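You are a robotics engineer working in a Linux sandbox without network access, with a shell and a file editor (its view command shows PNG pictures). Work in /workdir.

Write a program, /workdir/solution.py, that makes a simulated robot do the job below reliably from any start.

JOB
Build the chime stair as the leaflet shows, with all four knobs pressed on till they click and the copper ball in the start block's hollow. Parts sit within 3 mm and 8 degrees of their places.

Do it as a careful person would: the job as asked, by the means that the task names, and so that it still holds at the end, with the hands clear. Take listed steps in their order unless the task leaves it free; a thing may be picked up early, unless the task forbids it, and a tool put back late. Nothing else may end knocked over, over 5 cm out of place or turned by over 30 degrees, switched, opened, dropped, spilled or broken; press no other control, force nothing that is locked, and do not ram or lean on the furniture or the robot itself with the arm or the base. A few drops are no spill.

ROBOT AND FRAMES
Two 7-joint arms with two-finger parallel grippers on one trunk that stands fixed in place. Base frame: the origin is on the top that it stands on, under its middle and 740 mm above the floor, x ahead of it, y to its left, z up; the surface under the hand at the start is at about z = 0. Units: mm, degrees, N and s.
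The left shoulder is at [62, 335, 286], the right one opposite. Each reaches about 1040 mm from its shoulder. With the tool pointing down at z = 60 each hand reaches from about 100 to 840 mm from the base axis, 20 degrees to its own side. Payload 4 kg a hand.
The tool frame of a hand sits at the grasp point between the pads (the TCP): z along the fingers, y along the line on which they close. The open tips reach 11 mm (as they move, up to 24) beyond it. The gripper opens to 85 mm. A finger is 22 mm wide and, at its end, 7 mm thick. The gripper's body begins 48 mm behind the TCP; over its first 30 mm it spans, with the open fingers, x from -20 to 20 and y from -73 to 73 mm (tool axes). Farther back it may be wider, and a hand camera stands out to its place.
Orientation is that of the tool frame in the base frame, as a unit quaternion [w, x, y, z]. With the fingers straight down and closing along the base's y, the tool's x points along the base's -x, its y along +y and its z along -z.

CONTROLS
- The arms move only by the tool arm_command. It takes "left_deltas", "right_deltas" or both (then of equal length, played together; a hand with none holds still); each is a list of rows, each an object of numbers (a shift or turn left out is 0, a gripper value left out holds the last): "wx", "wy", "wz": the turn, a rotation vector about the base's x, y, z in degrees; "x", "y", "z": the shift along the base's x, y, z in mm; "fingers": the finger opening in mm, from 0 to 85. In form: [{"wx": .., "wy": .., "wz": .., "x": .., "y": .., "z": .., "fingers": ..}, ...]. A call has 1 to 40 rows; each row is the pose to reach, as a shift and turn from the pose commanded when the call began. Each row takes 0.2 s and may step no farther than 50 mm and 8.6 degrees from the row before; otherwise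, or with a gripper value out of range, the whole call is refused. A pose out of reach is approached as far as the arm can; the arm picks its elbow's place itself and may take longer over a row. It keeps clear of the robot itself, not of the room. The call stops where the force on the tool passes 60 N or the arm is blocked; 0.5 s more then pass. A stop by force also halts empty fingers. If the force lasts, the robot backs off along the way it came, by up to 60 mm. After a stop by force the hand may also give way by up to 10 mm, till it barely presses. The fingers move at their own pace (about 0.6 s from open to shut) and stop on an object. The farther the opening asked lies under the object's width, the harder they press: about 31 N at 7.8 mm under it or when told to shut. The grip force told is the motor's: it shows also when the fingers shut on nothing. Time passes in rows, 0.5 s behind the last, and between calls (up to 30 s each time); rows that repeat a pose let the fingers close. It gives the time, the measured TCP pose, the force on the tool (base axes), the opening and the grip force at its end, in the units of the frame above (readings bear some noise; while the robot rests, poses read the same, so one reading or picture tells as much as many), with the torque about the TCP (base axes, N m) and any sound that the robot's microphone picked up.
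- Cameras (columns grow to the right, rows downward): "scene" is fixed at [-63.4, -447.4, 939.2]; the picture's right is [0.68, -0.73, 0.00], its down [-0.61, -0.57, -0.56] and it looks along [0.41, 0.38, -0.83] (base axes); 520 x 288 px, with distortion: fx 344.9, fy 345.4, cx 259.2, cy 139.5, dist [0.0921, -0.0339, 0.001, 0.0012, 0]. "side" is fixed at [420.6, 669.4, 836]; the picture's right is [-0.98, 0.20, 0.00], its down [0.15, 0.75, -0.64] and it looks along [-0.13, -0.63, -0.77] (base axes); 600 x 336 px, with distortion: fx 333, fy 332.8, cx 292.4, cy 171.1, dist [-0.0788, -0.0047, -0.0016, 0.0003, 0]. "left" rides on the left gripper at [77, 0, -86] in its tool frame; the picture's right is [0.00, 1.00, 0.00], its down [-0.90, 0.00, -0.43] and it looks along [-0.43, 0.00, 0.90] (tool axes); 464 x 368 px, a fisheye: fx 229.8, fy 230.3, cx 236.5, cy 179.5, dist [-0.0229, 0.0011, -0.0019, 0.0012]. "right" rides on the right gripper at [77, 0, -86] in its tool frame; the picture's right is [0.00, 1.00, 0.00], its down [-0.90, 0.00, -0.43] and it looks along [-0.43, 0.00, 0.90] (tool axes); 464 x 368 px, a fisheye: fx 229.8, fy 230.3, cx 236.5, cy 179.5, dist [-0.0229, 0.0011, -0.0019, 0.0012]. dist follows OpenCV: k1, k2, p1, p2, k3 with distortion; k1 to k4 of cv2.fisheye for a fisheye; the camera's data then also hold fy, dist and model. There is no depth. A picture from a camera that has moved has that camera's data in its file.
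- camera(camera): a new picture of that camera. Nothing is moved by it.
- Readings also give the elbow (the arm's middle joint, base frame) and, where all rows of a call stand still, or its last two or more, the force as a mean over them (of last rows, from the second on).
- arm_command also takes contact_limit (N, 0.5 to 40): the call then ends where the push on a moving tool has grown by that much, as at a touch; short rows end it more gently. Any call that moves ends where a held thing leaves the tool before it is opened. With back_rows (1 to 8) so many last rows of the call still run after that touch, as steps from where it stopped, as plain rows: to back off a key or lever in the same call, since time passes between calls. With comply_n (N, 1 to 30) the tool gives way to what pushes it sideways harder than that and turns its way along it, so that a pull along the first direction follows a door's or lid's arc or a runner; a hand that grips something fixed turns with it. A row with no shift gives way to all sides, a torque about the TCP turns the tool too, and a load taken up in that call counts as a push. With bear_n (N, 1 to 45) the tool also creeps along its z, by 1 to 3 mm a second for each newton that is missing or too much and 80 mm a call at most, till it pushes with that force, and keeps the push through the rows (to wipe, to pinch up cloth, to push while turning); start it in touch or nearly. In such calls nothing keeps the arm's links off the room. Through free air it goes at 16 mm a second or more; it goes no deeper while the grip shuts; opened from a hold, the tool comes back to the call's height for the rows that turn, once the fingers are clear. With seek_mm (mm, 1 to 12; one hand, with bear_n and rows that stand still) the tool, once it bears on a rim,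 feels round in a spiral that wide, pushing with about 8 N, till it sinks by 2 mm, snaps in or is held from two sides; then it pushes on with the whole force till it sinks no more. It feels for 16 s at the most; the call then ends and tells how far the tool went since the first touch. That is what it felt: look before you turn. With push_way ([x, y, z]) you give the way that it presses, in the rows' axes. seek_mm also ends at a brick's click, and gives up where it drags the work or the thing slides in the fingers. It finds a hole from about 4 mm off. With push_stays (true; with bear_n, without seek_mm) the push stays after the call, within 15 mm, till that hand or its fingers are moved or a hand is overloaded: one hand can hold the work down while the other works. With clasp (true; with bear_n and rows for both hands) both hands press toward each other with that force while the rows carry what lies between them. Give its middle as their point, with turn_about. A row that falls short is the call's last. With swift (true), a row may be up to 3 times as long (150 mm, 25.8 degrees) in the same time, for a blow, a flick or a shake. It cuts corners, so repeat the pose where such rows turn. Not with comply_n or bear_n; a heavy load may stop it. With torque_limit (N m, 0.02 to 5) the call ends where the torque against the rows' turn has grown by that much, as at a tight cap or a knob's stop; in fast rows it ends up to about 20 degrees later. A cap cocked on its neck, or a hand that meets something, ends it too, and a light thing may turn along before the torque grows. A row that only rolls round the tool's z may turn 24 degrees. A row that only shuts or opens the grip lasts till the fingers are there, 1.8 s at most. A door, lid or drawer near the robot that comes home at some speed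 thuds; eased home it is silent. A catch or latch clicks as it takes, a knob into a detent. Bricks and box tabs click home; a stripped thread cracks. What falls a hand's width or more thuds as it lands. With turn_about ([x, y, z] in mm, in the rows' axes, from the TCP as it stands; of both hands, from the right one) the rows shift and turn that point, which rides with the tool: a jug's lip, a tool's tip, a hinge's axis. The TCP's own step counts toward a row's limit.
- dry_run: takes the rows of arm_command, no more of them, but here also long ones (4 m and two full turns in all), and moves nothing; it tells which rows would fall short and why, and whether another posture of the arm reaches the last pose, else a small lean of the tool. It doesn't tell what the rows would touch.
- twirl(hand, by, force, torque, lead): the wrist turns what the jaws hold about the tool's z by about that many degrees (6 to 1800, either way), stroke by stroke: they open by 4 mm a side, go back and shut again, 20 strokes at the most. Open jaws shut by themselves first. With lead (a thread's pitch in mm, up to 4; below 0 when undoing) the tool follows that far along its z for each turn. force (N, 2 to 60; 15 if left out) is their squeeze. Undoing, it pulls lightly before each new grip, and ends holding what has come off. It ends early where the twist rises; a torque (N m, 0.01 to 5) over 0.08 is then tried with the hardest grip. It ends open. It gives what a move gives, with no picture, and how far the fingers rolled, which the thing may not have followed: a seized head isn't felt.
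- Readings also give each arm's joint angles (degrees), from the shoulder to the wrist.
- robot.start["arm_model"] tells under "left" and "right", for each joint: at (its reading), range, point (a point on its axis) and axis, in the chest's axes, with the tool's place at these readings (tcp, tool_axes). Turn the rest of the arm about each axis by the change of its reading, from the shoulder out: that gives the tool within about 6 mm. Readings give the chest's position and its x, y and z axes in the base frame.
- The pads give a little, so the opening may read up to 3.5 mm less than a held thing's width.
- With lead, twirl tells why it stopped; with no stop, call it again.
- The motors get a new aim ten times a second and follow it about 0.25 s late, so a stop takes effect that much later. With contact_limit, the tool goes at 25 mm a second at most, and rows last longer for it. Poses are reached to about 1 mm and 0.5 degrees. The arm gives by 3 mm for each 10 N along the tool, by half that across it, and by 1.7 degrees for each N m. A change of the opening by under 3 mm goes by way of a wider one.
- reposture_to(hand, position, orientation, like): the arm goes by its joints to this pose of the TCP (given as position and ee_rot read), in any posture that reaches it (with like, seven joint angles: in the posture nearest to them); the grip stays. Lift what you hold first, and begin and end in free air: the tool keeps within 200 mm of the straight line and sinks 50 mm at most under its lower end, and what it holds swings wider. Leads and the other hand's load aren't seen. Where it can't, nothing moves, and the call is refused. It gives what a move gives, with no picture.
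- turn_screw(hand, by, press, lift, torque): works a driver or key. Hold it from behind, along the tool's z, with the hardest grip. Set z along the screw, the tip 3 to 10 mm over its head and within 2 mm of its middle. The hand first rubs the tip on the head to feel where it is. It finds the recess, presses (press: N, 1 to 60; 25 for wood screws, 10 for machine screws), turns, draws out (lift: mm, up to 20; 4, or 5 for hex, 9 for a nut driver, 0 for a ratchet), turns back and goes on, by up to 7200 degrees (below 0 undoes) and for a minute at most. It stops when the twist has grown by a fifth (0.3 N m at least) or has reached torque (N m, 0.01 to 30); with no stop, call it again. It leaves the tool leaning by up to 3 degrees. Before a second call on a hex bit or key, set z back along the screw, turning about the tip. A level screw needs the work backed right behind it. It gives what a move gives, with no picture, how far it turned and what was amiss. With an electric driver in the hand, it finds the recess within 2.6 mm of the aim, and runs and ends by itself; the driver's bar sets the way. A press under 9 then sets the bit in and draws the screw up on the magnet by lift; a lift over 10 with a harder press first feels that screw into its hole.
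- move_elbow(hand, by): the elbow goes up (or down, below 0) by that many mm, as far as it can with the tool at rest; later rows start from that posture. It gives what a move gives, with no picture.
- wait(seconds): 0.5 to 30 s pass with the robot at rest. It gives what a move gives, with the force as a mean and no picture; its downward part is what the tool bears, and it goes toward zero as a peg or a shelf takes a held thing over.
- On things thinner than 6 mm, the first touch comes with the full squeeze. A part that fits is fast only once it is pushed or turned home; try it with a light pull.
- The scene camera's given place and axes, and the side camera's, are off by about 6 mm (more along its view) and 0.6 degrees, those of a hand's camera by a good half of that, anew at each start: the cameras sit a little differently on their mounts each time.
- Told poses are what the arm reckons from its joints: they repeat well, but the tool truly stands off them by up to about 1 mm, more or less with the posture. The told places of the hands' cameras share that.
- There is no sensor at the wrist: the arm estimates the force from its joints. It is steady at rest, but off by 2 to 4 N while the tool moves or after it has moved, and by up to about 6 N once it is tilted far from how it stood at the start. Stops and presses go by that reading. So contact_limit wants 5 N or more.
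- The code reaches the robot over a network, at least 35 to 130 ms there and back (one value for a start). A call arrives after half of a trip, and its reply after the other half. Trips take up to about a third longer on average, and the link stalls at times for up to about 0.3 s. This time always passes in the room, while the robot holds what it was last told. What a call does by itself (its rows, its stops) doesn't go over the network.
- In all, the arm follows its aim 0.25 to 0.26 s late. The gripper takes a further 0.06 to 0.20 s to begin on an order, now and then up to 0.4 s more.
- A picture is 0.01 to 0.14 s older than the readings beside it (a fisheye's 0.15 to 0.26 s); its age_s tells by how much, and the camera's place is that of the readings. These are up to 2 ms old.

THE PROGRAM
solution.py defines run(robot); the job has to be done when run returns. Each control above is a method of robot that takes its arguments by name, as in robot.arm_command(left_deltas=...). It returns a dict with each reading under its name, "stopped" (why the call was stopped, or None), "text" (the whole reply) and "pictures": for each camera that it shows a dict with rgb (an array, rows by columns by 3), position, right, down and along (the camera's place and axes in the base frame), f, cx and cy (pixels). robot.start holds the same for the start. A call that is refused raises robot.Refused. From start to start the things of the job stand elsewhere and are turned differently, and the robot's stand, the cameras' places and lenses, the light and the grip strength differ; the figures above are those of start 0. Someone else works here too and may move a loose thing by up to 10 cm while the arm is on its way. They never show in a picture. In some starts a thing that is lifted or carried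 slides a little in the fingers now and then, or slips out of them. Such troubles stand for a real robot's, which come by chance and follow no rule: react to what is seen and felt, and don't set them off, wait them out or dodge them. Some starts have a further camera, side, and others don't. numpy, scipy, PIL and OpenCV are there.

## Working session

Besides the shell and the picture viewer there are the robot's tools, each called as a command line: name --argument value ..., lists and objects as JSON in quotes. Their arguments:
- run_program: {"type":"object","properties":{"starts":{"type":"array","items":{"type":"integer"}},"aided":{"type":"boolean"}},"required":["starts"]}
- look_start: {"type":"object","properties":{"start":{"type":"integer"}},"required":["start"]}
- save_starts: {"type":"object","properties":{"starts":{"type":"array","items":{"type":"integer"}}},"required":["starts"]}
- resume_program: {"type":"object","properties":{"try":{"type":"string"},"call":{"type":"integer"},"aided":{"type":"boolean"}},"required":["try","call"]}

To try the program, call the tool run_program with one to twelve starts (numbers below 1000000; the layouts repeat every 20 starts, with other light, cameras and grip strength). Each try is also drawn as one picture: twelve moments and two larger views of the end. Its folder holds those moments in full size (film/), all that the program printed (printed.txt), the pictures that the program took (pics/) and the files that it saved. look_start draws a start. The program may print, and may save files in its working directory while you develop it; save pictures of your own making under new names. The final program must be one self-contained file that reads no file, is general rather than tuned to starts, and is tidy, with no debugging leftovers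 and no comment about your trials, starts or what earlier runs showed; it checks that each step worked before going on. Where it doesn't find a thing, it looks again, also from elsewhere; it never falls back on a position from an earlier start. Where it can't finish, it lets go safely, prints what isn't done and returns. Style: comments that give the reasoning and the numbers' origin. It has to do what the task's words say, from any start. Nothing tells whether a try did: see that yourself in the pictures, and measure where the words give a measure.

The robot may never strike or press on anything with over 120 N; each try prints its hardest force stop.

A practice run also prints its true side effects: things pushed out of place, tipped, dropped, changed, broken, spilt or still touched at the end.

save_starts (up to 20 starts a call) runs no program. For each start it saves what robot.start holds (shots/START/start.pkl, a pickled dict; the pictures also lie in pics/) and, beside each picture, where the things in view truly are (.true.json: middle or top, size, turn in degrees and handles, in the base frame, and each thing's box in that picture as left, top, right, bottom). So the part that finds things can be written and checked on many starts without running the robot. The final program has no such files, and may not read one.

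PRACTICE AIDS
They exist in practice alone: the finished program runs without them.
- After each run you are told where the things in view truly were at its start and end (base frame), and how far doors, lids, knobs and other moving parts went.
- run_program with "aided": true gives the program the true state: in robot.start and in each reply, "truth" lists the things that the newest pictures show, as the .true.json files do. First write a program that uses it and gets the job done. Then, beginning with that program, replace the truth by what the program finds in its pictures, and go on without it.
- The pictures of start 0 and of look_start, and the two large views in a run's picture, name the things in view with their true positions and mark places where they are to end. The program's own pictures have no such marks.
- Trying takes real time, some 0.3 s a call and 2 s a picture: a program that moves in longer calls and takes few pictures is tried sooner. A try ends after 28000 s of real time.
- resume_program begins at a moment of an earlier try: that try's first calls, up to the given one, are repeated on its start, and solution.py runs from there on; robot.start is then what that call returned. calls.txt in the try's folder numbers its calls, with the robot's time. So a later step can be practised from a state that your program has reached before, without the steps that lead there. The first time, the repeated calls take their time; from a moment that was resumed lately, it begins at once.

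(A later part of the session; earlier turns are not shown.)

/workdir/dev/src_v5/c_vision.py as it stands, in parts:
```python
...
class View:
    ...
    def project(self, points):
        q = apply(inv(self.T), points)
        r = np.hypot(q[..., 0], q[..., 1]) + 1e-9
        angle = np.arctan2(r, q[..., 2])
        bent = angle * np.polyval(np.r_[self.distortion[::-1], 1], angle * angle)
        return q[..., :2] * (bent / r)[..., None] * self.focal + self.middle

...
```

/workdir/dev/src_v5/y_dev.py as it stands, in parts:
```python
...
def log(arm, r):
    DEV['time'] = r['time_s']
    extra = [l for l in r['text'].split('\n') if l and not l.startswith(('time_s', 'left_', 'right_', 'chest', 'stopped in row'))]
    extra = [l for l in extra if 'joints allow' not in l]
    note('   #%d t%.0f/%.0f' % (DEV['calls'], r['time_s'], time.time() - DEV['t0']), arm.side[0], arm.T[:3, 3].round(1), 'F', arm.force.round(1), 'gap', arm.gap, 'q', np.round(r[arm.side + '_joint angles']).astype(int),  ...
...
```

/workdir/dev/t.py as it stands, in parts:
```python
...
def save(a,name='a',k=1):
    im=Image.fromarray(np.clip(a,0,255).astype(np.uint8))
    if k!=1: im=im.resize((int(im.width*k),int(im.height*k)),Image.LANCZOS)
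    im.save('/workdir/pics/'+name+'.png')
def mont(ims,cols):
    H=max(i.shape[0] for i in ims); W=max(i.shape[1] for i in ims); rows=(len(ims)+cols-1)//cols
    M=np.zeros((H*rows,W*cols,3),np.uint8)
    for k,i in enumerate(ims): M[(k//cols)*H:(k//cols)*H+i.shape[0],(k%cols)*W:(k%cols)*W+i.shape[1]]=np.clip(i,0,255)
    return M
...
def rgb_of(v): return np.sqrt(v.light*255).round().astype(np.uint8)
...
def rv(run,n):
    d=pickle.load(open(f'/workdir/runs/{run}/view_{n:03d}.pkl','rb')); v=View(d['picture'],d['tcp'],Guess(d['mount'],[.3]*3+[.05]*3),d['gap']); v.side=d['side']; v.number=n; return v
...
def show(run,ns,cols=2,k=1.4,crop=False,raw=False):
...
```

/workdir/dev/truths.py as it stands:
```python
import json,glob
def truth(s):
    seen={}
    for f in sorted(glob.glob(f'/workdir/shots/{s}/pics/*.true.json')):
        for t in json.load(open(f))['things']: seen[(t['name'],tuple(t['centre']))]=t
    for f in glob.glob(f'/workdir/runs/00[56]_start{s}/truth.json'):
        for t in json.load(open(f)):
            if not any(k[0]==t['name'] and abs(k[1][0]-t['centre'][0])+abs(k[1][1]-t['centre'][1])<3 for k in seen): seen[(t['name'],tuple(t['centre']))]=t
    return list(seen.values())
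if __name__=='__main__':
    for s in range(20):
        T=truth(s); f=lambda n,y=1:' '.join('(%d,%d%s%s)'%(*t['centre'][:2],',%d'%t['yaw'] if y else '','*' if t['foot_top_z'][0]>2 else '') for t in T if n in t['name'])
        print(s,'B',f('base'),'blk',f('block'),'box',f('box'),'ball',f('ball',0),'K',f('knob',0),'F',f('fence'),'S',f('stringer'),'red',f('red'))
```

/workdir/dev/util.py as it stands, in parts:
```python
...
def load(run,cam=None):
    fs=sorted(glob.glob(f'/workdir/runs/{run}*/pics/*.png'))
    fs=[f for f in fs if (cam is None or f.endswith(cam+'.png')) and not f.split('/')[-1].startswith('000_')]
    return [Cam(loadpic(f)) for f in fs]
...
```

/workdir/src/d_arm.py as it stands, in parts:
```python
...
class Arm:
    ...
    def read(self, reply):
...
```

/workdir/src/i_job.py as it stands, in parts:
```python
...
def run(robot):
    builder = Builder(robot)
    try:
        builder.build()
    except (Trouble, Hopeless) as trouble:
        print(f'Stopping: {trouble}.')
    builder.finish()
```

```bash
cd /workdir; cat > dev/key.sh <<'EOF'
# key.sh RUN PART [lines] [width]: key lines of one part's section
awk -v k="$2" '/^=====/{on=($2==k)} on' /workdir/runs/$1/log.txt | grep "TROUBLE\|DROP\|^plan\|^locate\|^sight\|^glimpses\|=====\|GAVE\|^in hand\|^line_up\|^descended\|^felt\|^inspect\|   view\|STOP\|^stair else\|Trace" | sed 's/(10, 10, 10, 6, 6, 6)/ANY/; s/(4, 4, 0.5, 0.15, 0.15, 4)/STD/; s/array//g; s/  */ /g; s/\[ /[/g; s/ \]/]/g; s/q \[[^]]*\]//; s/the force on the tool changed by as much as was asked/LIMIT/' | awk '/^ view/{printf "v%s ",$2; next} {print}' | cut -c1-${4:-170} | head -${3:-60}
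EOF
bash dev/key.sh 015_start75 12 90
```

```text
===== 12 fence call 591 t 1169.8
plan fence right 1.3 [-13.44 -0. 50.24 0. 180. 0.] (180, 0, 14) None
v99 sight fence 0.88 [-0.03 0.2 0.2 -0.01 -0.09 -0.32] [481.11 -210.45 10.14 -0.04 -0.05 -90.19]
v100 sight fence 0.86 [-0.22 0.25 0.31 -0.03 -0.11 -0.05] [481.35 -210.24 10.45 -0.14 -0.12 -90.24]
DROP 12 [294.5 -79.93 38.5 -0.17 -0.32 -46.16]
TROUBLE fence dropped on purpose
v101 glimpses [((0.9), ([304., -60., 9.])), ((0.81), ([305., -61., 9.])), ((0.8), ([305., -61., 12.])), ((0.72), ([298., -55., 26.])), ((0.7), ([309., -68., 35.]))]
v102 locate fence 0.8 [303.3 -60.01 17.08] 13 ANY
plan fence left 6.8 [-28.03 -0. 24.17 -0. 12.32 0.] (12, 180, 0, 0) meeting [460. 125.3 206.19 64.73 64.73 -72.08] None
v103 locate fence 0.8 [302.87 -59.38 16.99] 167 STD
sight fence 1.0 [-0.68 -0.17 0.66 -0.1 -0.05 -0.47] [309.24 -63.87 51.41 -160.82 72.87 19.35]
v104 locate fence 0.84 [302.24 -58.89 16.58] 167 STD
sight fence 1.0 [21.27 0.09 64.87 172.83 -0.33 -50.28] [311.1 -71.4 -16.42 -11.2 -17.59 -47.19]
TROUBLE fence it lies otherwise than it seemed
plan fence right 10.7 [-13.44 -0. 59.74 0. 180. 0.] (180, 0, 4.5) None
v105 locate fence 0.77 [303.34 -60.41 10.46] 16 STD
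sight fence 1.0 [-2.67 1.85 -5.99 2.76 3.94 -1.01] [311.92 -70.05 -23.05 -6.83 -15.12 -47.99]
v106 locate fence 0.72 [303.41 -59.71 14.78] 13 ANY
sight fence 1.0 [1.8 -0.75 3.26 -1.92 -1.56 0.09] [311.9 -71.16 -19.42 -9.29 -15.79 -48.1]
v107 line_up 0.7 load [0.36 -0.13 -0.24 0.04 0.51 -0.17] off [-0.96 0.61 46.19 -0.33 -0.62 0.27]
v108 line_up 0.71 load [0.5 -0.14 -0.22 0.04 0.49 -0.15] off [-0.35 -0.33 28.06 0.14 -0. 0.26]
 #661 t1321/2147 r [224.9 126.7 128.3] F [1.4 1. 1.3] gap 8.0  STOP stopped in row 5 (right hand): LIMIT; the 
descended [0.56 -0.11 23.96 0.15 0.46 0.31]
v109 line_up 0.72 load [0.52 -0.15 -0.18 0.07 0.44 -0.18] off [0.97 -1.7 24.65 -0.08 0.39 -0.28]
 #669 t1329/2170 r [224.6 126.7 128.3] F [0.2 1.2 0.8] gap 8.0  STOP stopped in row 4 (right hand): LIMIT; the 
descended [0.43 -0.39 24.36 0.26 0.36 0.15]
v110 line_up 0.78 load [0.45 -0.15 -0.14 0.04 0.37 -0.17] off [0.94 -0.2 24.76 0.5 0.07 0.41]
 #675 t1335/2191 r [222.8 127.5 128.4] F [3.2 1. 1.4] gap 8.0  STOP stopped in row 4 (right hand): LIMIT; the 
descended [-0.89 -0.48 24.46 0.13 0.05 -0.28]
v111 line_up 0.77 load [0.28 -0.13 -0.13 0.05 0.26 -0.13] off [-1.1 -0.71 24.14 -0.25 0.08 -0.16]
 #682 t1342/2214 r [224.7 127.4 128.2] F [0. 2.1 1.7] gap 8.0  STOP stopped in row 6 (right hand): LIMIT; the 
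descended [1.28 -0.01 24.07 -0.07 -0.03 -0.02]
v112 line_up 0.72 load [0.32 -0.12 -0.1 0.05 0.24 -0.16] off [1.07 -0.35 24.55 0.22 -0. -0.04]
 #687 t1348/2232 r [223.1 127.3 128.2] F [0.9 0.3 1.3] gap 8.0  STOP stopped in row 5 (right hand): LIMIT; the 
descended [-0.53 -0.99 24.4 0.02 0.18 0.44]
v113 line_up 0.73 load [0.29 -0.13 -0.11 0.05 0.25 -0.16] off [-0.2 -0.63 24.34 -0.04 0.03 0.42]
 #692 t1353/2248 r [224.2 129.1 127.7] F [0.1 1.9 1.9] gap 8.0  STOP stopped in row 5 (right hand): LIMIT; the 
descended [0.1 0.97 23.85 -0.11 0.03 0.01]
v114 line_up 0.71 load [0.12 -0.12 -0.1 0.07 0.2 -0.14] off [0.17 1.26 23.44 -0.47 -0.03 -0.11]
 #700 t1362/2272 r [220.3 129.1 123.9] F [1.5 2.2 1.3] gap 8.0  STOP stopped in row 9 (right hand): LIMIT; the 
descended [-3.66 0.66 19.65 0.14 0.31 0.1]
v115 line_up 0.76 load [0.06 -0.15 -0.05 0.03 0.07 -0.09] off [-3.03 0.58 20.55 0.54 0.02 -0.25]
 #708 t1371/2297 r [224.6 128.4 124.9] F [-0.1 2.3 0.6] gap 8.0  STOP stopped in row 8 (right hand): LIMIT; the 
descended [1.33 1.09 20.94 0.26 0.06 0.49]
TROUBLE fence it would not go in
 #717 t1385/2323 r [292.9 -47.1 34.1] F [1.1 1.8 1.5] gap 8.0  STOP stopped in row 17 (right hand): LIMIT; the 
plan fence right 15.2 [-13.44 -0. 59.74 0. 180. 0.] (180, 0, 4.5) None
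v116 locate fence 0.86 [306.02 -62.41 14.36] 18 STD
sight fence 1.0 [-0.2 0.31 0.02 -0.02 -0.04 -0.05] [312.29 -71.29 -19.47 -9.32 -15.82 -48.15]
v117 locate fence 0.87 [306.12 -62.93 11.73] 19 ANY
sight fence 1.0 [0.53 -0.86 -2.88 -1.13 -1.58 0.28] [312.48 -72.95 -22.02 -11.08 -16.81 -47.94]
TROUBLE fence the fingers have no room
plan fence right 48.1 [-13.44 -0. 59.74 0. 180. 0.] (180, 0, 4.5) None
v118 locate fence 0.86 [306.11 -62.93 11.35] 20 STD
sight fence 1.0 [-0.04 -0.01 -0.1 0.01 0.01 0.01] [312.47 -72.96 -22.13 -11.07 -16.8 -47.93]
v119 locate fence 0.84 [306.12 -63. 11.43] 20 STD
sight fence 1.0 [0.12 -0.05 0.09 -0.02 -0.04 -0.01] [312.49 -73.05 -22. -11.11 -16.83 -47.95]
v120 line_up 0.71 load [-0.36 -0.19 0.09 0.05 -0.18 -0.19] off [-0.33 0.19 45.78 -0.06 0.05 -0.12]
v121 line_up 0.68 load [-0.33 -0.26 0.09 0.04 -0.16 -0.14] off [-0.12 0.03 28.07 0.1 0.16 -0.01]
 #752 t1449/2441 r [222.8 128.2 124.8] F [2.3 0.4 0.3] gap 8.0  STOP stopped in row 6 (right hand): LIMIT; the 
descended [-0.12 0.35 21. 0.03 0.06 -0.03]
v122 line_up 0.74 load [-0.25 -0.26 0.13 0.01 -0.23 -0.11] off [-0.13 0.12 20.72 0.1 0.18 -0.]
 #760 t1458/2459 r [223.3 129. 124.8] F [0.6 2.2 1.9] gap 8.0  STOP stopped in row 7 (right hand): LIMIT; the 
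descended [0.19 0.97 20.72 0.02 0.2 -0.01]
v123 line_up 0.73 load [-0.37 -0.24 0.08 0.03 -0.16 -0.12] off [-0.33 -0.08 20.99 -0.15 -0.21 0.08]
 #768 t1467/2475 r [221.7 128.6 124.4] F [0.8 1.8 0.4] gap 8.0  STOP stopped in row 8 (right hand): LIMIT; the 
descended [-1.34 0.06 19.99 0.08 0.18 -0.03]
v124 line_up 0.73 load [-0.27 -0.24 0.12 0.02 -0.21 -0.11] off [-1.03 -0.09 20.13 -0.08 0.25 -0.05]
 #776 t1476/2493 r [223.1 128.4 124.9] F [0.7 0.9 0.3] gap 8.0  STOP stopped in row 8 (right hand): LIMIT; the 
descended [0.5 0.65 20.58 0.34 0.1 -0.12]
v125 line_up 0.72 load [-0.3 -0.21 0.12 0.02 -0.22 -0.11] off [0.3 0.4 21.17 0.2 -0.2 -0.03]
 #784 t1485/2511 r [220.7 127.3 122.4] F [-0.8 1.3 1.9] gap 8.0  STOP stopped in row 8 (right hand): LIMIT; the 
descended [-1.35 -1.37 18.39 0.14 -0.32 -0.11]
v126 line_up 0.71 load [-0.33 -0.23 0.12 0.03 -0.24 -0.1] off [-1.27 -1.12 19.7 0.14 -0.61 -0.05]
 #792 t1494/2527 r [222.8 130. 123.6] F [-1.3 2.3 1.] gap 8.0  STOP stopped in row 7 (right hand): LIMIT; the 
descended [-0.74 2.16 20.62 0.32 -0.23 -0.1]
v127 line_up 0.69 load [-0.4 -0.2 0.06 0.01 -0.14 -0.09] off [-0.02 1.51 20.63 0.05 0.15 0.09]
 #800 t1504/2550 r [220.2 129.5 120.7] F [0. 2.7 1.6] gap 8.0  STOP stopped in row 12 (right hand): LIMIT; the 
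descended [-3.66 0.77 16.6 0.03 0.65 0.2]
v128 line_up 0.74 load [-0.34 -0.16 0.09 0.02 -0.2 -0.09] off [-2.8 0.27 17.32 -0.33 0.27 -0.15]
 #805 t1510/2564 r [225.8 127.6 123.6] F [0.9 2. 1.4] gap 8.0  STOP stopped in row 9 (right hand): LIMIT; the 
descended [2.97 0.72 19.49 0.25 0.03 0.36]
TROUBLE fence it would not go in
plan fence right 52.6 [-13.44 -0. 59.74 0. 180. 0.] (180, 0, 4.5) None
v129 locate fence 0.82 [302.64 -65.37 11.28] 20 STD
sight fence 1.0 [-0.6 -5.49 -0.37 -0.62 0.12 -1.78] [308.67 -75.63 -22.26 -11.39 -16.67 -49.81]
v130 locate fence 0.81 [302.72 -65.24 11.12] 20 STD
sight fence 1.0 [-0.05 0.15 -0.11 -0.01 -0.08 -0.] [308.78 -75.53 -22.38 -11.44 -16.74 -49.81]
TROUBLE fence the fingers have no room
plan fence right 14.6 [104.25 0. 24.75 177.43 0. -30.33] (44, 0, 0, 0) meeting [460. 84.02 55.01 -7.62 -7.62 -89.77] None
```

```bash
cd /workdir; export OMP_NUM_THREADS=1 OPENBLAS_NUM_THREADS=1; python3 - <<'EOF'
exec(open('/workdir/dev/t.py').read())
show('015_start75',[102,104,106,108,119,122],cols=3,k=1.0)
import pickle
for n in (102,106,119): print([ (t['name'],t['centre'],t.get('tilt'),t.get('yaw')) for t in [dict(name=t['name'],centre=t.get('middle') or t.get('centre'),**{k:t[k] for k in t if k in('tilt','yaw')}) for t in pickle.load(open(f'/workdir/runs/015_start75/view_{n:03d}.pkl','rb'))['truth'] if 'fence' in t['name']]])
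print(pickle.load(open(f'/workdir/runs/015_start75/view_119.pkl','rb'))['truth'][0])
EOF
```

```text
[('sloping fence', [226.0, 93.0, 80.0], 0, -17.0), ('sloping fence', [303.0, -60.0, 14.0], 167, -49.0)]
[('sloping fence', [226.0, 93.0, 80.0], 0, -17.0), ('sloping fence', [303.0, -60.0, 14.0], 167, -49.0), ('fence parts tray', [365.0, -210.0, 37.0], 0, -90.0)]
[('sloping fence', [225.0, 93.0, 80.0], 0, -17.0), ('sloping fence', [303.0, -60.0, 14.0], 167, -49.0), ('fence parts tray', [365.0, -210.0, 37.0], 0, -90.0)]
{'name': 'chime stair base', 'centre': [231.0, 108.0, 11.0], 'size': [270.0, 150.0, 22.0], 'yaw': -17.0, 'tilt': 0, 'foot_top_z': [0.0, 22.0]}
```

View /workdir/pics/a.png

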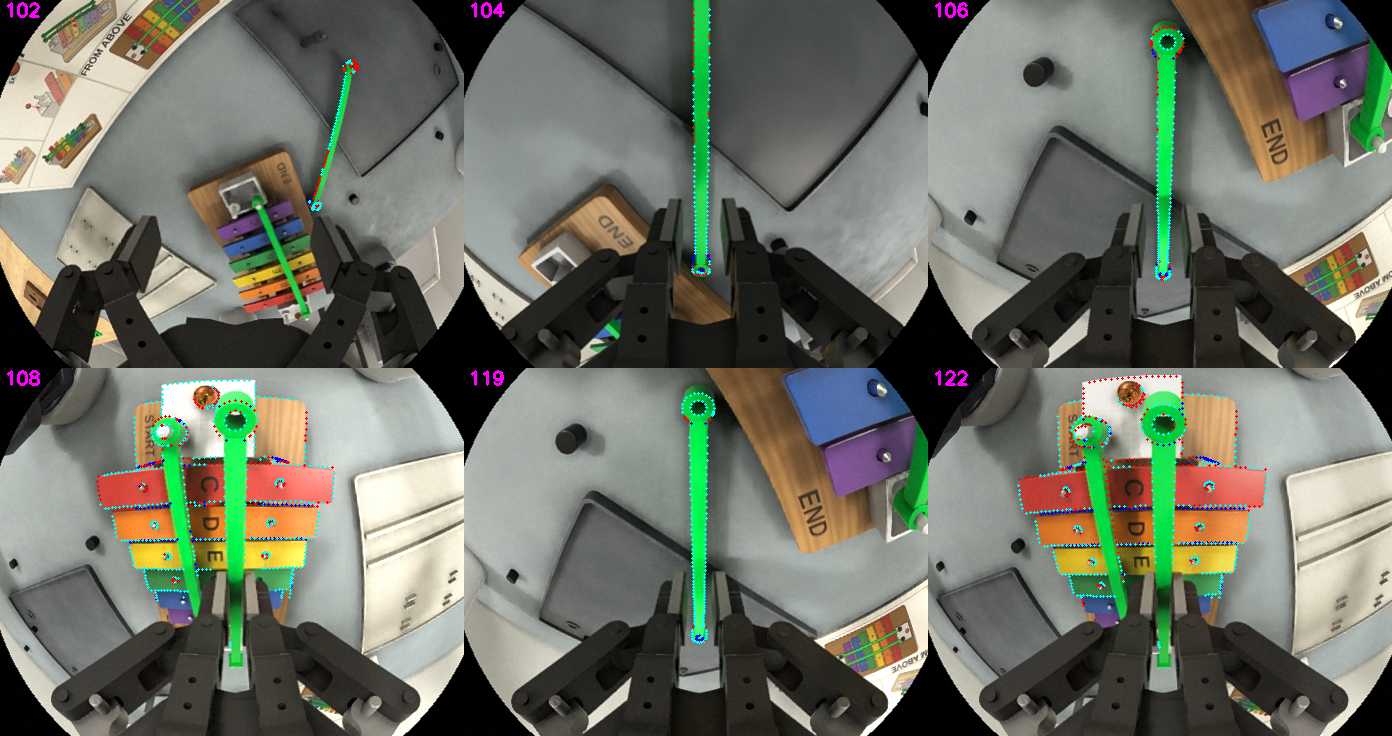

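```bash
cd /workdir; awk -v k="12" '/^=====/{on=($2==k)} on' runs/015_start75/log.txt | grep "^flips\|^locate" | sed 's/[()]//g' | head -14 | cut -c1-200; echo; for r in 64 65 69; do for k in 11 12; do bash dev/key.sh 015_start$r $k 200 | grep -v "^v[0-9]* line_up\|^descended\|^felt\|inspect\|LIMIT" | sed -n '/DROP/,$p' | head -22 | cut -c1-140; done; done
```

```text
locate fence 0.8 [303.3  -60.01  17.08] 13 10, 10, 10, 6, 6, 6
flips [0.79, 1.29, 13, 0.65, -0.1, 93, 0.68, 1.09, 160, 0.68, -0.03, 92, 0.79, 1.38, 167, 0.66, 0.08, 89, 0.68, 1.22, 20, 0.66, 0.03, 88]
locate fence 0.8 [302.87 -59.38  16.99] 167 4, 4, 0.5, 0.15, 0.15, 4
flips [0.77, 2.55, 167, 0.61, 0.02, 94, 0.7, 2.08, 20, 0.71, 0.09, 88, 0.78, 2.47, 13, 0.68, -0.03, 92, 0.7, 1.95, 160, 0.63, -0.09, 86]
locate fence 0.84 [302.24 -58.89  16.58] 167 4, 4, 0.5, 0.15, 0.15, 4
flips [0.82, 1.53, 167, 0.68, 0.0, 94, 0.72, 2.25, 20, 0.71, 0.06, 88, 0.83, 1.39, 13, 0.7, -0.05, 92, 0.72, 2.15, 160, 0.67, -0.11, 86]
locate fence 0.77 [303.34 -60.41  10.46] 16 4, 4, 0.5, 0.15, 0.15, 4
flips [0.73, 1.57, 16, 0.68, -0.09, 90, 0.7, 2.33, 164, 0.67, -0.09, 90, 0.74, 1.71, 164, 0.67, 0.03, 90, 0.71, 2.41, 16, 0.68, 0.03, 90]
locate fence 0.72 [303.41 -59.71  14.78] 13 10, 10, 10, 6, 6, 6
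flips [0.71, 2.41, 13, 0.66, -0.09, 90, 0.68, 3.39, 162, 0.6, -0.09, 84, 0.71, 2.5, 167, 0.6, 0.03, 94, 0.68, 3.54, 18, 0.67, 0.02, 91]
locate fence 0.86 [306.02 -62.41  14.36] 18 4, 4, 0.5, 0.15, 0.15, 4
flips [0.83, 0.65, 18, 0.75, 0.03, 89, 0.76, 0.21, 165, 0.67, 0.03, 92, 0.83, 0.52, 162, 0.67, -0.09, 88, 0.75, 0.12, 15, 0.74, -0.09, 91]
locate fence 0.87 [306.12 -62.93  11.73] 19 10, 10, 10, 6, 6, 6
flips [0.82, 2.08, 20, 0.75, 0.03, 91, 0.75, 0.21, 165, 0.71, 0.03, 95, 0.83, 1.93, 160, 0.72, -0.09, 85, 0.76, 0.21, 15, 0.74, -0.09, 90]

DROP 11 [417.86 -384.47 72.17 -0.01 -0.01 -90.16]
TROUBLE fence dropped on purpose
v73 glimpses [((0.85), ([391., -376., 8.])), ((0.8), ([391., -377., 11.])), ((0.79), ([391., -377., 13.])), ((0.74), ([391., -377., 26.])), 
v74 locate fence 0.76 [391.34 -377.53 16.15] 79 ANY
plan fence right 1.6 [8.09 4.98 62.68 -135.85 -110.38 29.46] None [376.89 -405.97 -18.35 -2.72 -20.66 -77.4] DRAG [-22.98 -19.28]
v75 locate fence 0.74 [391.33 -378.49 15.68] 17 ANY
sight fence 1.0 [0.3 -5.13 0.48 -7.8 0.02 2.37] [394.9 -388.02 -18.7 -9.57 -15.22 -76.37]
TROUBLE fence it lies otherwise than it seemed
plan fence right 9.0 [18.07 0. 48.95 178.46 -0. -23.49] (0, -15, 9.5) None
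v76 locate fence 0.76 [391.19 -378.57 15.49] 17 STD
sight fence 1.0 [0.17 -0.36 0.22 -0. -0.05 -0.03] [394.57 -388.2 -18.46 -9.6 -15.26 -76.39]
v77 locate fence 0.81 [391.34 -379.03 15.4] 17 STD
sight fence 1.0 [0.44 0.05 -0.31 0.03 -0.12 0.03] [394.74 -388.69 -18.63 -9.66 -15.37 -76.36]
DROP 12 [444.03 -151.03 86.35 0.14 -0.11 -90.49]
TROUBLE fence dropped on purpose
v83 glimpses [((0.87), ([440., -142., 6.])), ((0.81), ([440., -141., 12.])), ((0.77), ([440., -143., 11.])), ((0.74), ([441., -144., 16.])),
v84 locate fence 0.68 [440.47 -144.28 11.65] 22 ANY
plan fence right 10.1 [18.07 0. 48.95 178.46 -0. -23.49] (0, -15, 9.5) None
v85 locate fence 0.84 [440.5 -144.3 11.62] 22 STD
sight fence 1.0 [16.2 -0.01 66.48 -172.82 0.06 50.29] [449.34 -150.49 45.03 -126.82 122.83 32.77]
TROUBLE fence it lies otherwise than it seemed
plan fence right 7.7 [-29.11 0. 24.44 24.63 -0. 178.31] (12, 0, 0, 0) meeting [457.57 54.83 145.79 -45.15 85.25 92.29] None
v86 locate fence 0.81 [440.35 -141.37 11.92] 159 STD
sight fence 1.0 [22.03 0.01 65.07 -172.86 0.04 50.11] [432.84 -155.15 -21.49 -23.56 -2.72 -83.02]
TROUBLE fence it lies otherwise than it seemed
plan fence right 12.7 [-8.82 -0. 56.76 -0. -165. -0.] (180, 15, 9.5) None
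v87 locate fence 0.85 [440.26 -144.7 9.04] 16 STD
sight fence 1.0 [-0.39 8.66 -1.24 13.46 0.35 -4.] [440.9 -154.59 -24.86 -12.27 -12.99 -85.57]
TROUBLE fence it lies otherwise than it seemed
plan fence left 9.0 [18.07 0. 48.95 178.46 -0. -23.49] (0, -15, 9.5) None
v88 locate fence 0.86 [440.81 -144.56 9.71] 16 STD
sight fence 1.0 [16.04 0.63 68.21 -172.86 -0.2 50.2] [441.37 -150.87 45.11 -122.89 114.77 17.5]
TROUBLE fence it lies otherwise than it seemed
plan fence left 6.6 [18.77 -0. 10.53 -0. 16.14 0.] (24, 180, 0, 0) meeting [460. 35.15 205.02 63.3 63.3 -72.91] None
v89 locate fence 0.8 [441.21 -144.16 9.5] 16 STD
DROP 11 [283.39 -128.4 83.18 0.09 -0.04 -89.92]
TROUBLE fence dropped on purpose
v96 glimpses [((0.87), ([266., -166., 48.])), ((0.87), ([266., -166., 50.])), ((0.86), ([266., -163., 49.])), ((0.79), ([256., -172., 12.]))
v97 locate fence 0.8 [266.71 -166.93 50.67] 83 ANY
v98 locate fence 0.81 [266.69 -166.85 50.86] 81 STD
plan fence left 8.8 [-73.97 18.4 57.09 90.72 22.38 -3.05] (3, 180, 0, 0) meeting [372.43 -66.26 184.71 44.59 4.89 21.69] None
v99 locate fence 0.76 [266.62 -166.66 51.17] 81 ANY
sight fence 1.0 [-0.55 -1.69 0.31 -3.77 0.37 0.79] [299.79 -176.6 43.57 59.65 -67.51 -95.67]
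v100 locate fence 0.81 [266.72 -167.88 51.94] 75 ANY
sight fence 1.0 [-12.34 34.99 33.48 -38.77 116.36 -131.2] [277.99 -163.47 86.58 -116.59 -120.98 23.14]
TROUBLE fence it lies otherwise than it seemed
plan fence right 8.7 [-49.15 -0. 30.75 -0. 3.46 0.] (6, 180, 0, 0) meeting [460. -35.48 208.93 -68. 68. 70.09] None
v101 locate fence 0.88 [266.23 -164.82 47.58] 84 ANY
sight fence 1.0 [-19.82 -7.86 12.91 -50.9 -23.81 -170.97] [267.4 -184.33 77.99 -109.29 114.84 32.17]
TROUBLE fence it lies otherwise than it seemed
plan fence left 8.6 [-79.24 -0. 39.49 -0. 29.02 0.] (0, 180, 0, 0) meeting [460. -55.63 141.1 58.48 58.48 -75.54] None
v102 locate fence 0.86 [266.66 -165.6 49.32] 84 ANY
sight fence 1.0 [0.32 -4.96 67.43 -3.84 -176.84 -11.29] [269.64 -151.96 18.68 16.81 -23.98 86.14]
TROUBLE fence it lies otherwise than it seemed
plan fence left 5.0 [13.1 -2.05 62.06 42.99 -149.14 -15.45] None [175.67 -186.16 18.68 16.81 -23.98 86.14] DRAG [-93.97 -34.2]
v103 locate fence 0.86 [266.77 -165.86 49.71] 83 ANY
sight fence 1.0 [-10.18 -33.6 31.28 -38.61 -115.85 -132.21] [300.25 -176.61 44.49 61.12 -72.26 -92.62]
DROP 11 [306.68 -91.1 58.29 -0.1 -0.18 -150.34]
TROUBLE fence dropped on purpose
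v137 glimpses [((0.82), ([315., -77., 15.])), ((0.74), ([314., -77., 11.])), ((0.75), ([313., -80., 16.])), ((0.69), ([320., -77., 23.])), (
v138 locate fence 0.89 [314.65 -77.85 14.98] 101 STD
v139 locate fence 0.86 [314.02 -78.69 16.13] 95 ANY
plan fence right 7.5 [47.56 18.83 21.78 18.47 -119.42 118.99] (33, 0, 0, 0) meeting [471.98 158.03 64.82 14.52 -58.21 -140.82] None
v140 locate fence 0.86 [314.36 -78.74 16.23] 84 STD
sight fence 1.0 [-0.12 0.01 -0.03 -0. 0.06 -0.09] [326.88 -111.74 12.3 19.76 -108.84 -121.53]
v141 locate fence 0.84 [314.92 -78.46 16.67] 93 ANY
sight fence 1.0 [12.47 33.87 40.44 99.76 0.28 -28.71] [302.4 -82.06 50.49 -52.41 152.33 -2.42]
TROUBLE fence it lies otherwise than it seemed
plan fence right 7.0 [18.37 0. 10.65 27.25 -0. 177.93] (24, 0, 0, 0) meeting [457.31 -35.09 205.35 -44.38 84.65 92.44] None
v142 locate fence 0.91 [314.06 -78.43 12.69] 90 STD
sight fence 1.0 [10.88 -33.13 40.53 -93.56 0.78 27.92] [326.81 -111.77 13.34 21.5 -115.95 -116.18]
TROUBLE fence it lies otherwise than it seemed
plan fence left 8.8 [70.02 18.84 15.26 89.38 12.93 -12.5] (39, 180, 0, 0) meeting [380.11 25.09 124.88 44.96 -0.15 -0.15] None
v143 locate fence 0.87 [314.12 -78.65 12.71] 90 STD
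sight fence 1.0 [0.16 -0.02 -0.05 -0.04 -0.01 -0.06] [326.68 -111.88 13.31 21.55 -115.93 -116.27]
v144 locate fence 0.88 [314.03 -78.72 11.8] 90 STD
sight fence 1.0 [0.19 -0.94 -0. -0.02 -0.06 0.05] [326.51 -111.95 12.37 21.43 -115.93 -116.3]
v145 in hand 0.85 [0.27 1.05 1.2 -0.19 -0.99 -0.87]
v146 in hand 0.89 [-0.05 -0.21 -0.3 -0.36 0.33 0.13]
```

```bash
cd /workdir; bash dev/key.sh 015_start60 0 40 150 | sed -n '/DROP/,$p' | head -30;  bash dev/key.sh 015_start60 1 40 150 | sed -n '/DROP/,$p' | head -30; grep -c "^glimpses" runs/015_start60/log.txt; for k in 0 1; do bash dev/key.sh 015_start73 $k 60 150 | sed -n '/DROP/,$p' | head -34; done
```

```text
DROP 0 [332.33 183.59 42.32 0.27 -0.1 -86.35]
TROUBLE stringer dropped on purpose
v17 glimpses [((0.73), ([465., 296., 43.])), ((0.73), ([465., 296., 43.])), ((0.38), ([287., 271., 51.])), ((0.31), ([307., 204., 125.])), ((0.33), ([
v18 locate stringer 0.87 [464.51 296.83 42.4] 0 STD
plan stringer left 9.9 [-13.5 0. 42.34 180. 0. 0.] (0, 0) None
v19 locate stringer 0.88 [464.49 296.65 42.31] 0 STD
sight stringer 1.0 [0.21 -0.01 -0.23 -0.01 0.01 -0.06] [464.48 296.56 4.37 -0.1 -0.09 -90.92]
v20 locate stringer 0.89 [464.29 296.66 42.21] 0 STD
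sight stringer 1.0 [-0.07 -0.19 -0.14 0.01 0.08 -0.12] [464.29 296.63 4.23 -0.03 -0.04 -91.04]
v21 line_up 0.66 load [0.02 -0.28 -4.9 -0.04 0.15 -0.23] off [0.2 -0.13 21.02 0.17 0.1 0.09]
v22 line_up 0.73 load [0.02 -0.29 -4.92 -0.03 0.14 -0.21] off [-0.1 0.12 11.98 0.19 0.07 0.1]
descended [0.65 -0.21 0.29 -0.51 0.06 0.21]
v23 inspect stringer 0.77 [0.39 0.15 0.27 0.13 0.18 0.09]
58
DROP 0 [308.59 157.84 41.76 0.03 0.2 -38.03]
TROUBLE stringer dropped on purpose
v15 glimpses [((0.38), ([325., 197., 109.])), ((0.34), ([294., 191., 63.])), ((0.38), ([348., 262., 128.])), ((0.34), ([294., 191., 63.])), ((0.34), (
v16 glimpses [((0.6), ([462., 321., 42.])), ((0.6), ([462., 321., 42.])), ((0.46), ([438., 261., 126.])), ((0.41), ([446., 328., 77.])), ((0.34), ([44
v17 locate stringer 0.76 [461.62 319.91 42.92] 0 STD
plan stringer left 13.5 [-13.5 0. 42.34 180. 0. 0.] (0, 0) None
v18 locate stringer 0.82 [461.72 319.68 42.65] 0 STD
sight stringer 1.0 [0.28 0.09 -0.33 0. -0.08 0.07] [461.71 319.65 4.79 -0.02 -0.01 -86.08]
v19 locate stringer 0.89 [461.59 319.59 42.] 0 STD
sight stringer 1.0 [0.05 -0.13 -0.79 -0.01 0.04 0.02] [461.58 319.6 4. 0. 0.02 -86.07]
v20 line_up 0.89 load [0.25 -0.37 -0.1 0.08 0.13 0.05] off [0.14 0.68 25.75 0.13 0. 0.01]
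v21 line_up 0.93 load [0.25 -0.34 -0.09 0.07 0.13 0.04] off [-0.05 0.13 12.45 0.1 0.03 0.02]
descended [-0.19 -0.31 0.35 0.02 0.05 0.02]
v22 inspect stringer 0.76 [-0.37 -0.01 0.19 -0.02 0.06 0.09]
```

```bash
cd /workdir; grep -v "^   #\|^cmd\|^swing\|^route" runs/015_start60/log.txt | sed 's/  */ /g' | cut -c1-210 | sed -n '8,75p' | grep -v "^spot\|^ view" | grep -n "" | sed -n '1,4p;18,60p'
```

```text
1:calibrated 0.9827257197769852 [ 2.13 -0.2 8.67 -0.06 -0.1 -0.1 ] [324.71 -7.34 0. -0. 0. -85.54]
2:calibrated 0.9898097826086957 [ 1.07 -1.31 -3.06 -0. -0.23 -0.12] [324.93 -7.27 0. -0. 0. -85.03]
3:find [((0.73), [410.5, 297.2, 4.8], -90.9), ((0.66), [464.8, 296.3, 4.2], -90.9)] next [(0.33)]
4:find [((0.79), [288.9, 324.6, 13.3], 88.9)] next [(0.45)]
18:sight stringer 0.81 [-0.86 -0.38 0.21 -0.05 -0.05 -0.11] [464.46 297.15 4.4 -0.08 -0.05 -91.05]
19:sight orange bar 0.87 [-0.01 -1.37 0.04 0.01 0. 0.22] [289.84 424.3 14.67 0.02 -0.03 -90.91]
20:sight start block 0.5 [ 0.4 -0.55 -0.04 0.11 0.13 0.09] [483.88 -80.51 1.14 0.05 -0.04 5.46]
21:sight end box 0.66 [-0.83 -0.82 -0.09 -0.02 -0.01 -0.33] [ 187.32 -171.54 -0.29 -0.17 -0.01 -175.53]
22:plan stringer left 1.1 [-13.5 0. 42.34 180. 0. 0. ] (0, 0) None
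23:sight stringer 0.79 [-0.29 -0.36 -0.23 0.01 0.01 -0.11] [410.18 297.47 4.58 -0.03 0.03 -91.01]
24:sight stringer 0.83 [ 0.06 0.05 -0.15 0.01 0.03 0.04] [410.23 297.41 4.43 -0. 0.05 -90.96]
25:DROP 0 [332.33 183.59 42.32 0.27 -0.1 -86.35]
26:TROUBLE stringer dropped on purpose
27:glimpses [((0.73), array([465., 296., 43.])), ((0.73), array([465., 296., 43.])), ((0.38), array([287., 271., 51.])), ((0.31), array([307., 204., 125.])), ((0.33), array([299., 273., 58.]))]
28:locate stringer 0.87 [464.51 296.83 42.4 ] 0 (4, 4, 0.5, 0.15, 0.15, 4)
29:flips [((0.82), (0.05), 0)]
30:plan stringer left 9.9 [-13.5 0. 42.34 180. 0. 0. ] (0, 0) None
31:locate stringer 0.88 [464.49 296.65 42.31] 0 (4, 4, 0.5, 0.15, 0.15, 4)
32:flips [((0.83), (0.05), 0)]
33:sight stringer 1.0 [ 0.21 -0.01 -0.23 -0.01 0.01 -0.06] [464.48 296.56 4.37 -0.1 -0.09 -90.92]
34:locate stringer 0.89 [464.29 296.66 42.21] 0 (4, 4, 0.5, 0.15, 0.15, 4)
35:flips [((0.84), (0.05), 0)]
36:sight stringer 1.0 [-0.07 -0.19 -0.14 0.01 0.08 -0.12] [464.29 296.63 4.23 -0.03 -0.04 -91.04]
37:stair 0.89 [ 0.2 -0.66 -0.02 -0.16 -0.03 -0.61]
38:line_up 0.66 load [ 0.02 -0.28 -4.9 -0.04 0.15 -0.23] off [ 0.2 -0.13 21.02 0.17 0.1 0.09]
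```

```bash
cd /workdir; export OMP_NUM_THREADS=1 OPENBLAS_NUM_THREADS=1; cat >> dev/t.py <<'EOF'
def tr(run,n,name):
    return [(t['centre'],t['tilt'],t['yaw']) for t in pickle.load(open(f'/workdir/runs/{run}/view_{n:03d}.pkl','rb'))['truth'] or [] if name in t['name']]
def crop(run,n,P,half=60,k=3):
    v=rv(run,n); c=v.project(np.array([P],float))[0]; im=cv2.getRectSubPix(rgb_of(v),(2*half,2*half),tuple(map(float,c))); im=cv2.resize(im,None,fx=k,fy=k,interpolation=cv2.INTER_CUBIC); cv2.putText(im,run[-2:]+':'+str(n),(4,16),0,.6,(255,0,255),2); return im
EOF
python3 - <<'EOF'
exec(open('/workdir/dev/t.py').read())
print(tr('015_start60',17,'stringer'),tr('015_start73',15,'stringer'),tr('015_start73',16,'stringer'))
ims=[rgb_of(rv(r,n)) for r,n in (('015_start60',17),('015_start60',25),('015_start73',15),('015_start73',16))]
save(mont(ims,2),k=1.3)
EOF
bash dev/key.sh 015_start73 1 40 190
```

```text
[([380.0, 185.0, 24.0], 91, -88.0), ([464.0, 297.0, 42.0], 0, -91.0)] [([289.0, 119.0, 9.0], 106, -18.0), ([462.0, 320.0, 42.0], 0, -86.0)] [([289.0, 119.0, 9.0], 106, -18.0), ([462.0, 320.0, 42.0], 0, -86.0)]
===== 1 stringer call 103 t 287.8
plan stringer left 0.7 [-13.5 0. 42.34 180. 0. 0.] (0, 0) None
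v23 sight stringer 0.09
TROUBLE stringer it is not where it was
v24 glimpses [((0.47), ([337., 314., 94.])), ((0.47), ([280., 229., 83.])), ((0.44), ([314., 302., 65.])), ((0.43), ([314., 302., 65.])), ((0.41), ([300., 299., 53.]))]
v25 locate stringer 0.34 [314.43 302.22 65.32] 19 ANY
v26 locate stringer 0.28 [277.64 277.93 10.05] 90 STD
v27 glimpses [((0.54), ([307., 420., 57.])), ((0.54), ([307., 420., 57.])), ((0.5), ([348., 411., 93.])), ((0.47), ([361., 414., 89.])), ((0.45), ([397., 400., 139.]))]
v28 locate stringer 0.34 [308.12 420.14 57.27] 19 STD
v29 locate stringer 0.27 [320.06 453.71 37.78] 0 STD
v30 glimpses [((0.42), ([292., 302., 98.])), ((0.39), ([315., 305., 103.])), ((0.41), ([275., 302., 104.])), ((0.37), ([275., 306., 120.])), ((0.36), ([275., 296., 75.]))]
v31 locate stringer 0.33 [280.21 309.12 13.67] 87 ANY
v32 glimpses [((0.47), ([325., 451., 65.])), ((0.47), ([325., 451., 65.])), ((0.47), ([307., 450., 63.])), ((0.46), ([338., 462., 95.])), ((0.38), ([388., 302., 97.]))]
v33 locate stringer 0.42 [304.24 455.45 82.] 24 ANY
v34 locate stringer 0.27 [559.31 633.92 5.8] 90 STD
v35 glimpses [((0.42), ([566., 619., 51.])), ((0.39), ([509., 607., 92.])), ((0.31), ([310., 474., 124.])), ((0.29), ([250., 461., 99.])), ((0.31), ([535., 618., 55.]))]
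v36 locate stringer 0.26 [571.78 634.69 5.91] 90 STD
v37 glimpses [((0.45), ([325., 163., 55.])), ((0.43), ([329., 164., 52.])), ((0.44), ([305., 144., 87.])), ((0.4), ([372., 121., 127.])), ((0.38), ([392., 123., 124.]))]
v38 locate stringer 0.31 [289.52 190.76 58.35] 17 ANY
v39 glimpses [((0.65), ([289., 120., 8.])), ((0.35), ([338., 145., 95.])), ((0.4), ([294., -14., 112.])), ((0.38), ([280., 61., 156.])), ((0.36), ([291., -23., 85.]))]
v40 locate stringer 0.67 [289.42 118.94 10.95] 106 ANY
plan stringer right 13.6 [-2.64 31.59 28.65 72.14 15.25 -12.28] None [201.35 153.7 21.7 106.17 -13.32 -16.55] DRAG [-100. 0.32]
v41 locate stringer 0.68 [289.31 119.05 10.76] 106 STD
sight stringer 1.0 [-0.12 -0.28 -0. 0.01 -0.04 0.05] [301.24 153.5 21.44 106.17 -13.4 -16.54]
v42 glimpses [((0.48), ([210., 116., 90.])), ((0.44), ([278., -19., 50.])), ((0.38), ([193., 101., 49.])), ((0.38), ([328., 103., 97.])), ((0.32), ([198., 152., 10.]))]
v43 locate stringer 0.58 [194.25 117.96 7.05] 92 ANY
plan stringer right 14.9 [-0.61 30.42 36.93 87.28 12.42 -11.05] None [234.12 154.54 8.38 91.59 -11.17 -12.55] DRAG [30. -0.09]
v44 locate stringer 0.64 [194.06 118.23 7.76] 90 STD
sight stringer 1.0 [-0.37 -1.42 -0.28 -2.02 -0.07 1.04] [203.81 155.05 6.97 89.45 -11.76 -11.93]
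 #207 t629/1160 r [193.5 119.8 36.] F [1.2 -1. 2.6] gap 0.0  STOP stopped in row 15 (right hand): LIMIT; the 
v45 glimpses [((0.46), ([221., 119., 92.])), ((0.49), ([301., 263., 103.])), ((0.48), ([329., 257., 136.])), ((0.4), ([194., 101., 49.])), ((0.35), ([281., 189., -6.]))]
v46 locate stringer 0.63 [217.01 116.08 5.24] 92 ANY
plan stringer right 31.5 [-0.71 30.32 37.53 88.59 10.74 -8.8] None [255.18 153.26 5.41 90.63 -8.85 -10.79] DRAG [30. 0.]
v47 locate stringer 0.66 [216.67 116.74 4.59] 90 ANY
sight stringer 1.0 [-0.37 -1.03 -0.5 -1.16 -0.06 0.58] [224.91 153.84 4.39 89.41 -9.21 -10.45]
 #229 t706/1239 r [217.6 117.3 36.] F [0.3 -2.8 1.3] gap 0.0  STOP stopped in row 13 (right hand): LIMIT; the 
v48 glimpses [((0.46), ([223., 117., 88.])), ((0.47), ([307., 265., 101.])), ((0.38), ([200., 102., 52.])), ((0.35), ([340., 108., 98.])), ((0.34), ([282., 197., 102.]))]
v49 locate stringer 0.72 [238.4 115.87 9.29] 90 STD
plan stringer right 10.2 [-0. 30.12 37.97 89.57 9.54 -9.55] None [197.44 163.64 8.79 89.69 -9.55 -9.54] DRAG [-48.88 10.53]
v50 locate stringer 0.75 [238.34 116. 8.91] 90 STD
```

View /workdir/pics/a.png

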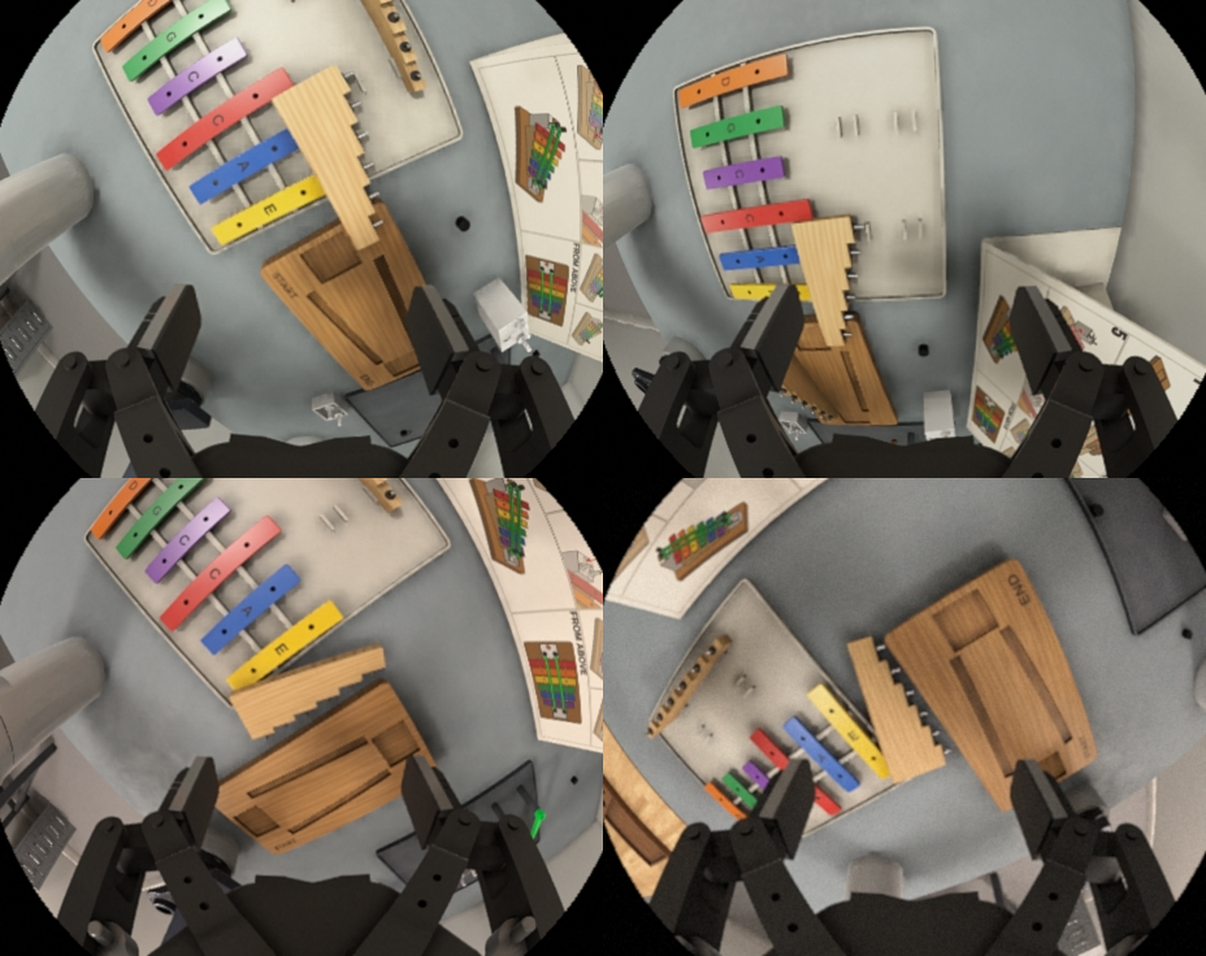

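```bash
cd /workdir; for a in "61 14" "61 13" "70 14" "70 15" "70 16"; do set -- $a; echo "== $a"; bash dev/key.sh 015_start$1 $2 200 150 | sed -n '/DROP/,$p' | grep -v "^TROUBLE.*purpose" | head -24; done
```

```text
== 61 14
== 61 13
DROP 13 [359.3 59.54 141.77 -0.24 0.07 -112.75]
v106 glimpses [((0.44), ([356., 49., 97.])), ((0.4), ([311., 138., 52.])), ((0.44), ([319., -115., 53.])), ((0.37), ([330., 116., 91.])), ((0.4), ([33
v107 locate knob 0.61 [370.24 81.7 61.8] 89 ANY
v108 locate knob 0.65 [370.05 81.65 61.2] 89 STD
TROUBLE knob no way to take it was found
v109 locate knob 0.61 [370.87 81.64 61.23] 89 STD
sight knob 1.0 [0.01 1.08 -0.02 2.04 0. 0.] [371.55 75.22 61.15 -64.31 -71.53 -65.32]
TROUBLE knob no way to take it was found
v110 locate knob 0.7 [356.91 59.79 94.21] 1 ANY
sight knob 1.0 [26.78 -16.25 -13.63 -101.67 36.11 -104.15] [356.75 59.64 87.71 0.88 2.25 136.63]
plan knob right 8.7 [-4. -3.78 32.3 66.49 -167.27 -0.] (1.0, 5.5, 0) None
v111 locate knob 0.71 [347.13 52.46 81.2] 88 ANY
sight knob 1.0 [-2.72 6.75 -7.21 -97.95 -42.33 -103.77] [353.94 52.69 80.73 1.48 -86.02 1.2]
TROUBLE knob it lies otherwise than it seemed
TROUBLE knob no way to take it was found
v112 glimpses [((0.53), ([320., -114., 55.])), ((0.41), ([311., 137., 52.])), ((0.33), ([326., 113., 93.])), ((0.32), ([313., 89., 121.])), ((0.33), (
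v113 locate knob 0.6 [311.71 -123.17 37.87] 12 ANY
TROUBLE knob no way to take it was found
v114 locate knob 0.67 [311.62 -123.28 37.41] 13 STD
sight knob 1.0 [-0.15 0.03 -0.11 0. -0.01 -0.] [312.61 -122.17 31.01 3.04 -13.68 70.15]
TROUBLE knob no way to take it was found
v115 locate knob 0.7 [310.77 -122.55 34.21] 19 ANY
sight knob 1.0 [0.11 1.05 -5.48 -5.74 -4.17 0.21] [312.5 -120.78 25.61 0.59 -20.83 69.54]
TROUBLE knob no way to take it was found
== 70 14
DROP 14 [320.61 257.59 147.98 -0.13 -0.16 -102.13]
v127 glimpses [((0.53), ([318., 89., 94.])), ((0.47), ([317., 330., 92.])), ((0.42), ([315., 87., 68.])), ((0.28), ([352., 291., 121.])), ((0.3), ([31
v128 locate knob 0.7 [331.49 111.5 52.53] 95 ANY
v129 locate knob 0.66 [331.35 111.46 51.44] 83 STD
plan knob left 4.8 [-30.85 -2.68 16.57 23.77 94.77 19.61] None [301.67 65.95 50.71 66.39 62.17 -73.89] DRAG [-30. -51.96]
v130 locate knob 0.7 [330.95 112.13 53.23] 81 ANY
sight knob 1.0 [-1.63 -0.25 -0.44 0.38 -2.01 -0.01] [331.42 118.56 52.27 65.14 60.49 -75.06]
v131 glimpses [((0.61), ([328., 93., 60.])), ((0.6), ([328., 95., 54.])), ((0.55), ([332., 86., 86.])), ((0.55), ([370., 92., 89.])), ((0.5), ([310., 
v132 locate knob 0.6 [308.91 81.84 37.51] 4 ANY
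plan knob left 33.2 [-0.93 -5.19 38.07 -155.08 -89.04 7.63] None [339.28 82.17 30.83 1.57 -4.74 0.27] DRAG [30. 0.]
v133 locate knob 0.63 [324.14 100.79 35.49] 84 ANY
sight knob 1.0 [14.07 12.31 4.3 -64.64 84.04 61.71] [322.88 94.4 36.61 -65.56 79.15 59.52]
TROUBLE knob it lies otherwise than it seemed
TROUBLE knob no way to take it was found
v134 locate knob 0.74 [326.16 100.53 36.93] 98 ANY
sight knob 1.0 [-0.87 -1.31 13.04 173.99 -2.29 -3.74] [326.47 107.03 36.04 65.61 60.98 -76.3]
TROUBLE knob no way to take it was found
v135 locate knob 0.8 [326.1 100.54 37.02] 81 STD
sight knob 1.0 [0. 0.08 0.07 0.03 -0.02 -0.] [326.55 106.96 36.05 65.63 60.95 -76.33]
TROUBLE knob no way to take it was found
v136 locate knob 0.77 [328.81 98.81 46.57] 75 ANY
sight knob 1.0 [-7.5 2.57 15.05 0.45 172.32 -5.35] [328.11 93.07 45.74 -82.03 -80.01 -60.43]
TROUBLE knob no way to take it was found
v137 locate knob 0.78 [328.24 99.27 43.89] 106 STD
== 70 15
== 70 16
DROP 16 [330.36 -179.4 26. -0.03 -0.16 -108.03]
v152 glimpses [((0.72), ([335., -186., 39.])), ((0.68), ([331., -179., 7.])), ((0.74), ([464., -44., 50.])), ((0.64), ([332., -180., 13.])), ((0.7), (
v153 locate knob 0.94 [331.46 -179.36 10.6] 0 STD
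plan knob right 2.7 [-0. -0. 28.8 102.96 147.65 0.] (4.5, 0, 0) None
v154 locate knob 0.97 [331.22 -179.19 10.49] 0 STD
sight knob 1.0 [-0.17 -0.25 -0.18 -0. 0. -0.] [331.22 -179.19 3.99 -0. 0.02 -90.22]
v155 locate knob 0.94 [330.79 -179.19 10.3] 0 STD
sight knob 1.0 [0.02 -0.52 -0.36 -0.01 -0.01 0.] [330.7 -179.2 3.63 -0.02 0.02 -90.22]
v156 line_up 0.65 load [-0.31 0. 0.04 -0. 0. 0.] off [0.66 -1.12 28.85 -0.07 0.12 0.08]
v157 line_up 0.55 load [-0.34 0.07 0.06 0. 0. 0.] off [0.18 -0.02 13.58 -0.17 0.1 0.12]
 #933 t2249/3862 r [340. 99.1 92.] F [-3.2 -0.3 0.3] gap 15.1  STOP stopped in row 8 (right hand): LIMIT; the 
descended [0.32 0.5 5.78 0.28 -0.03 0.19]
```

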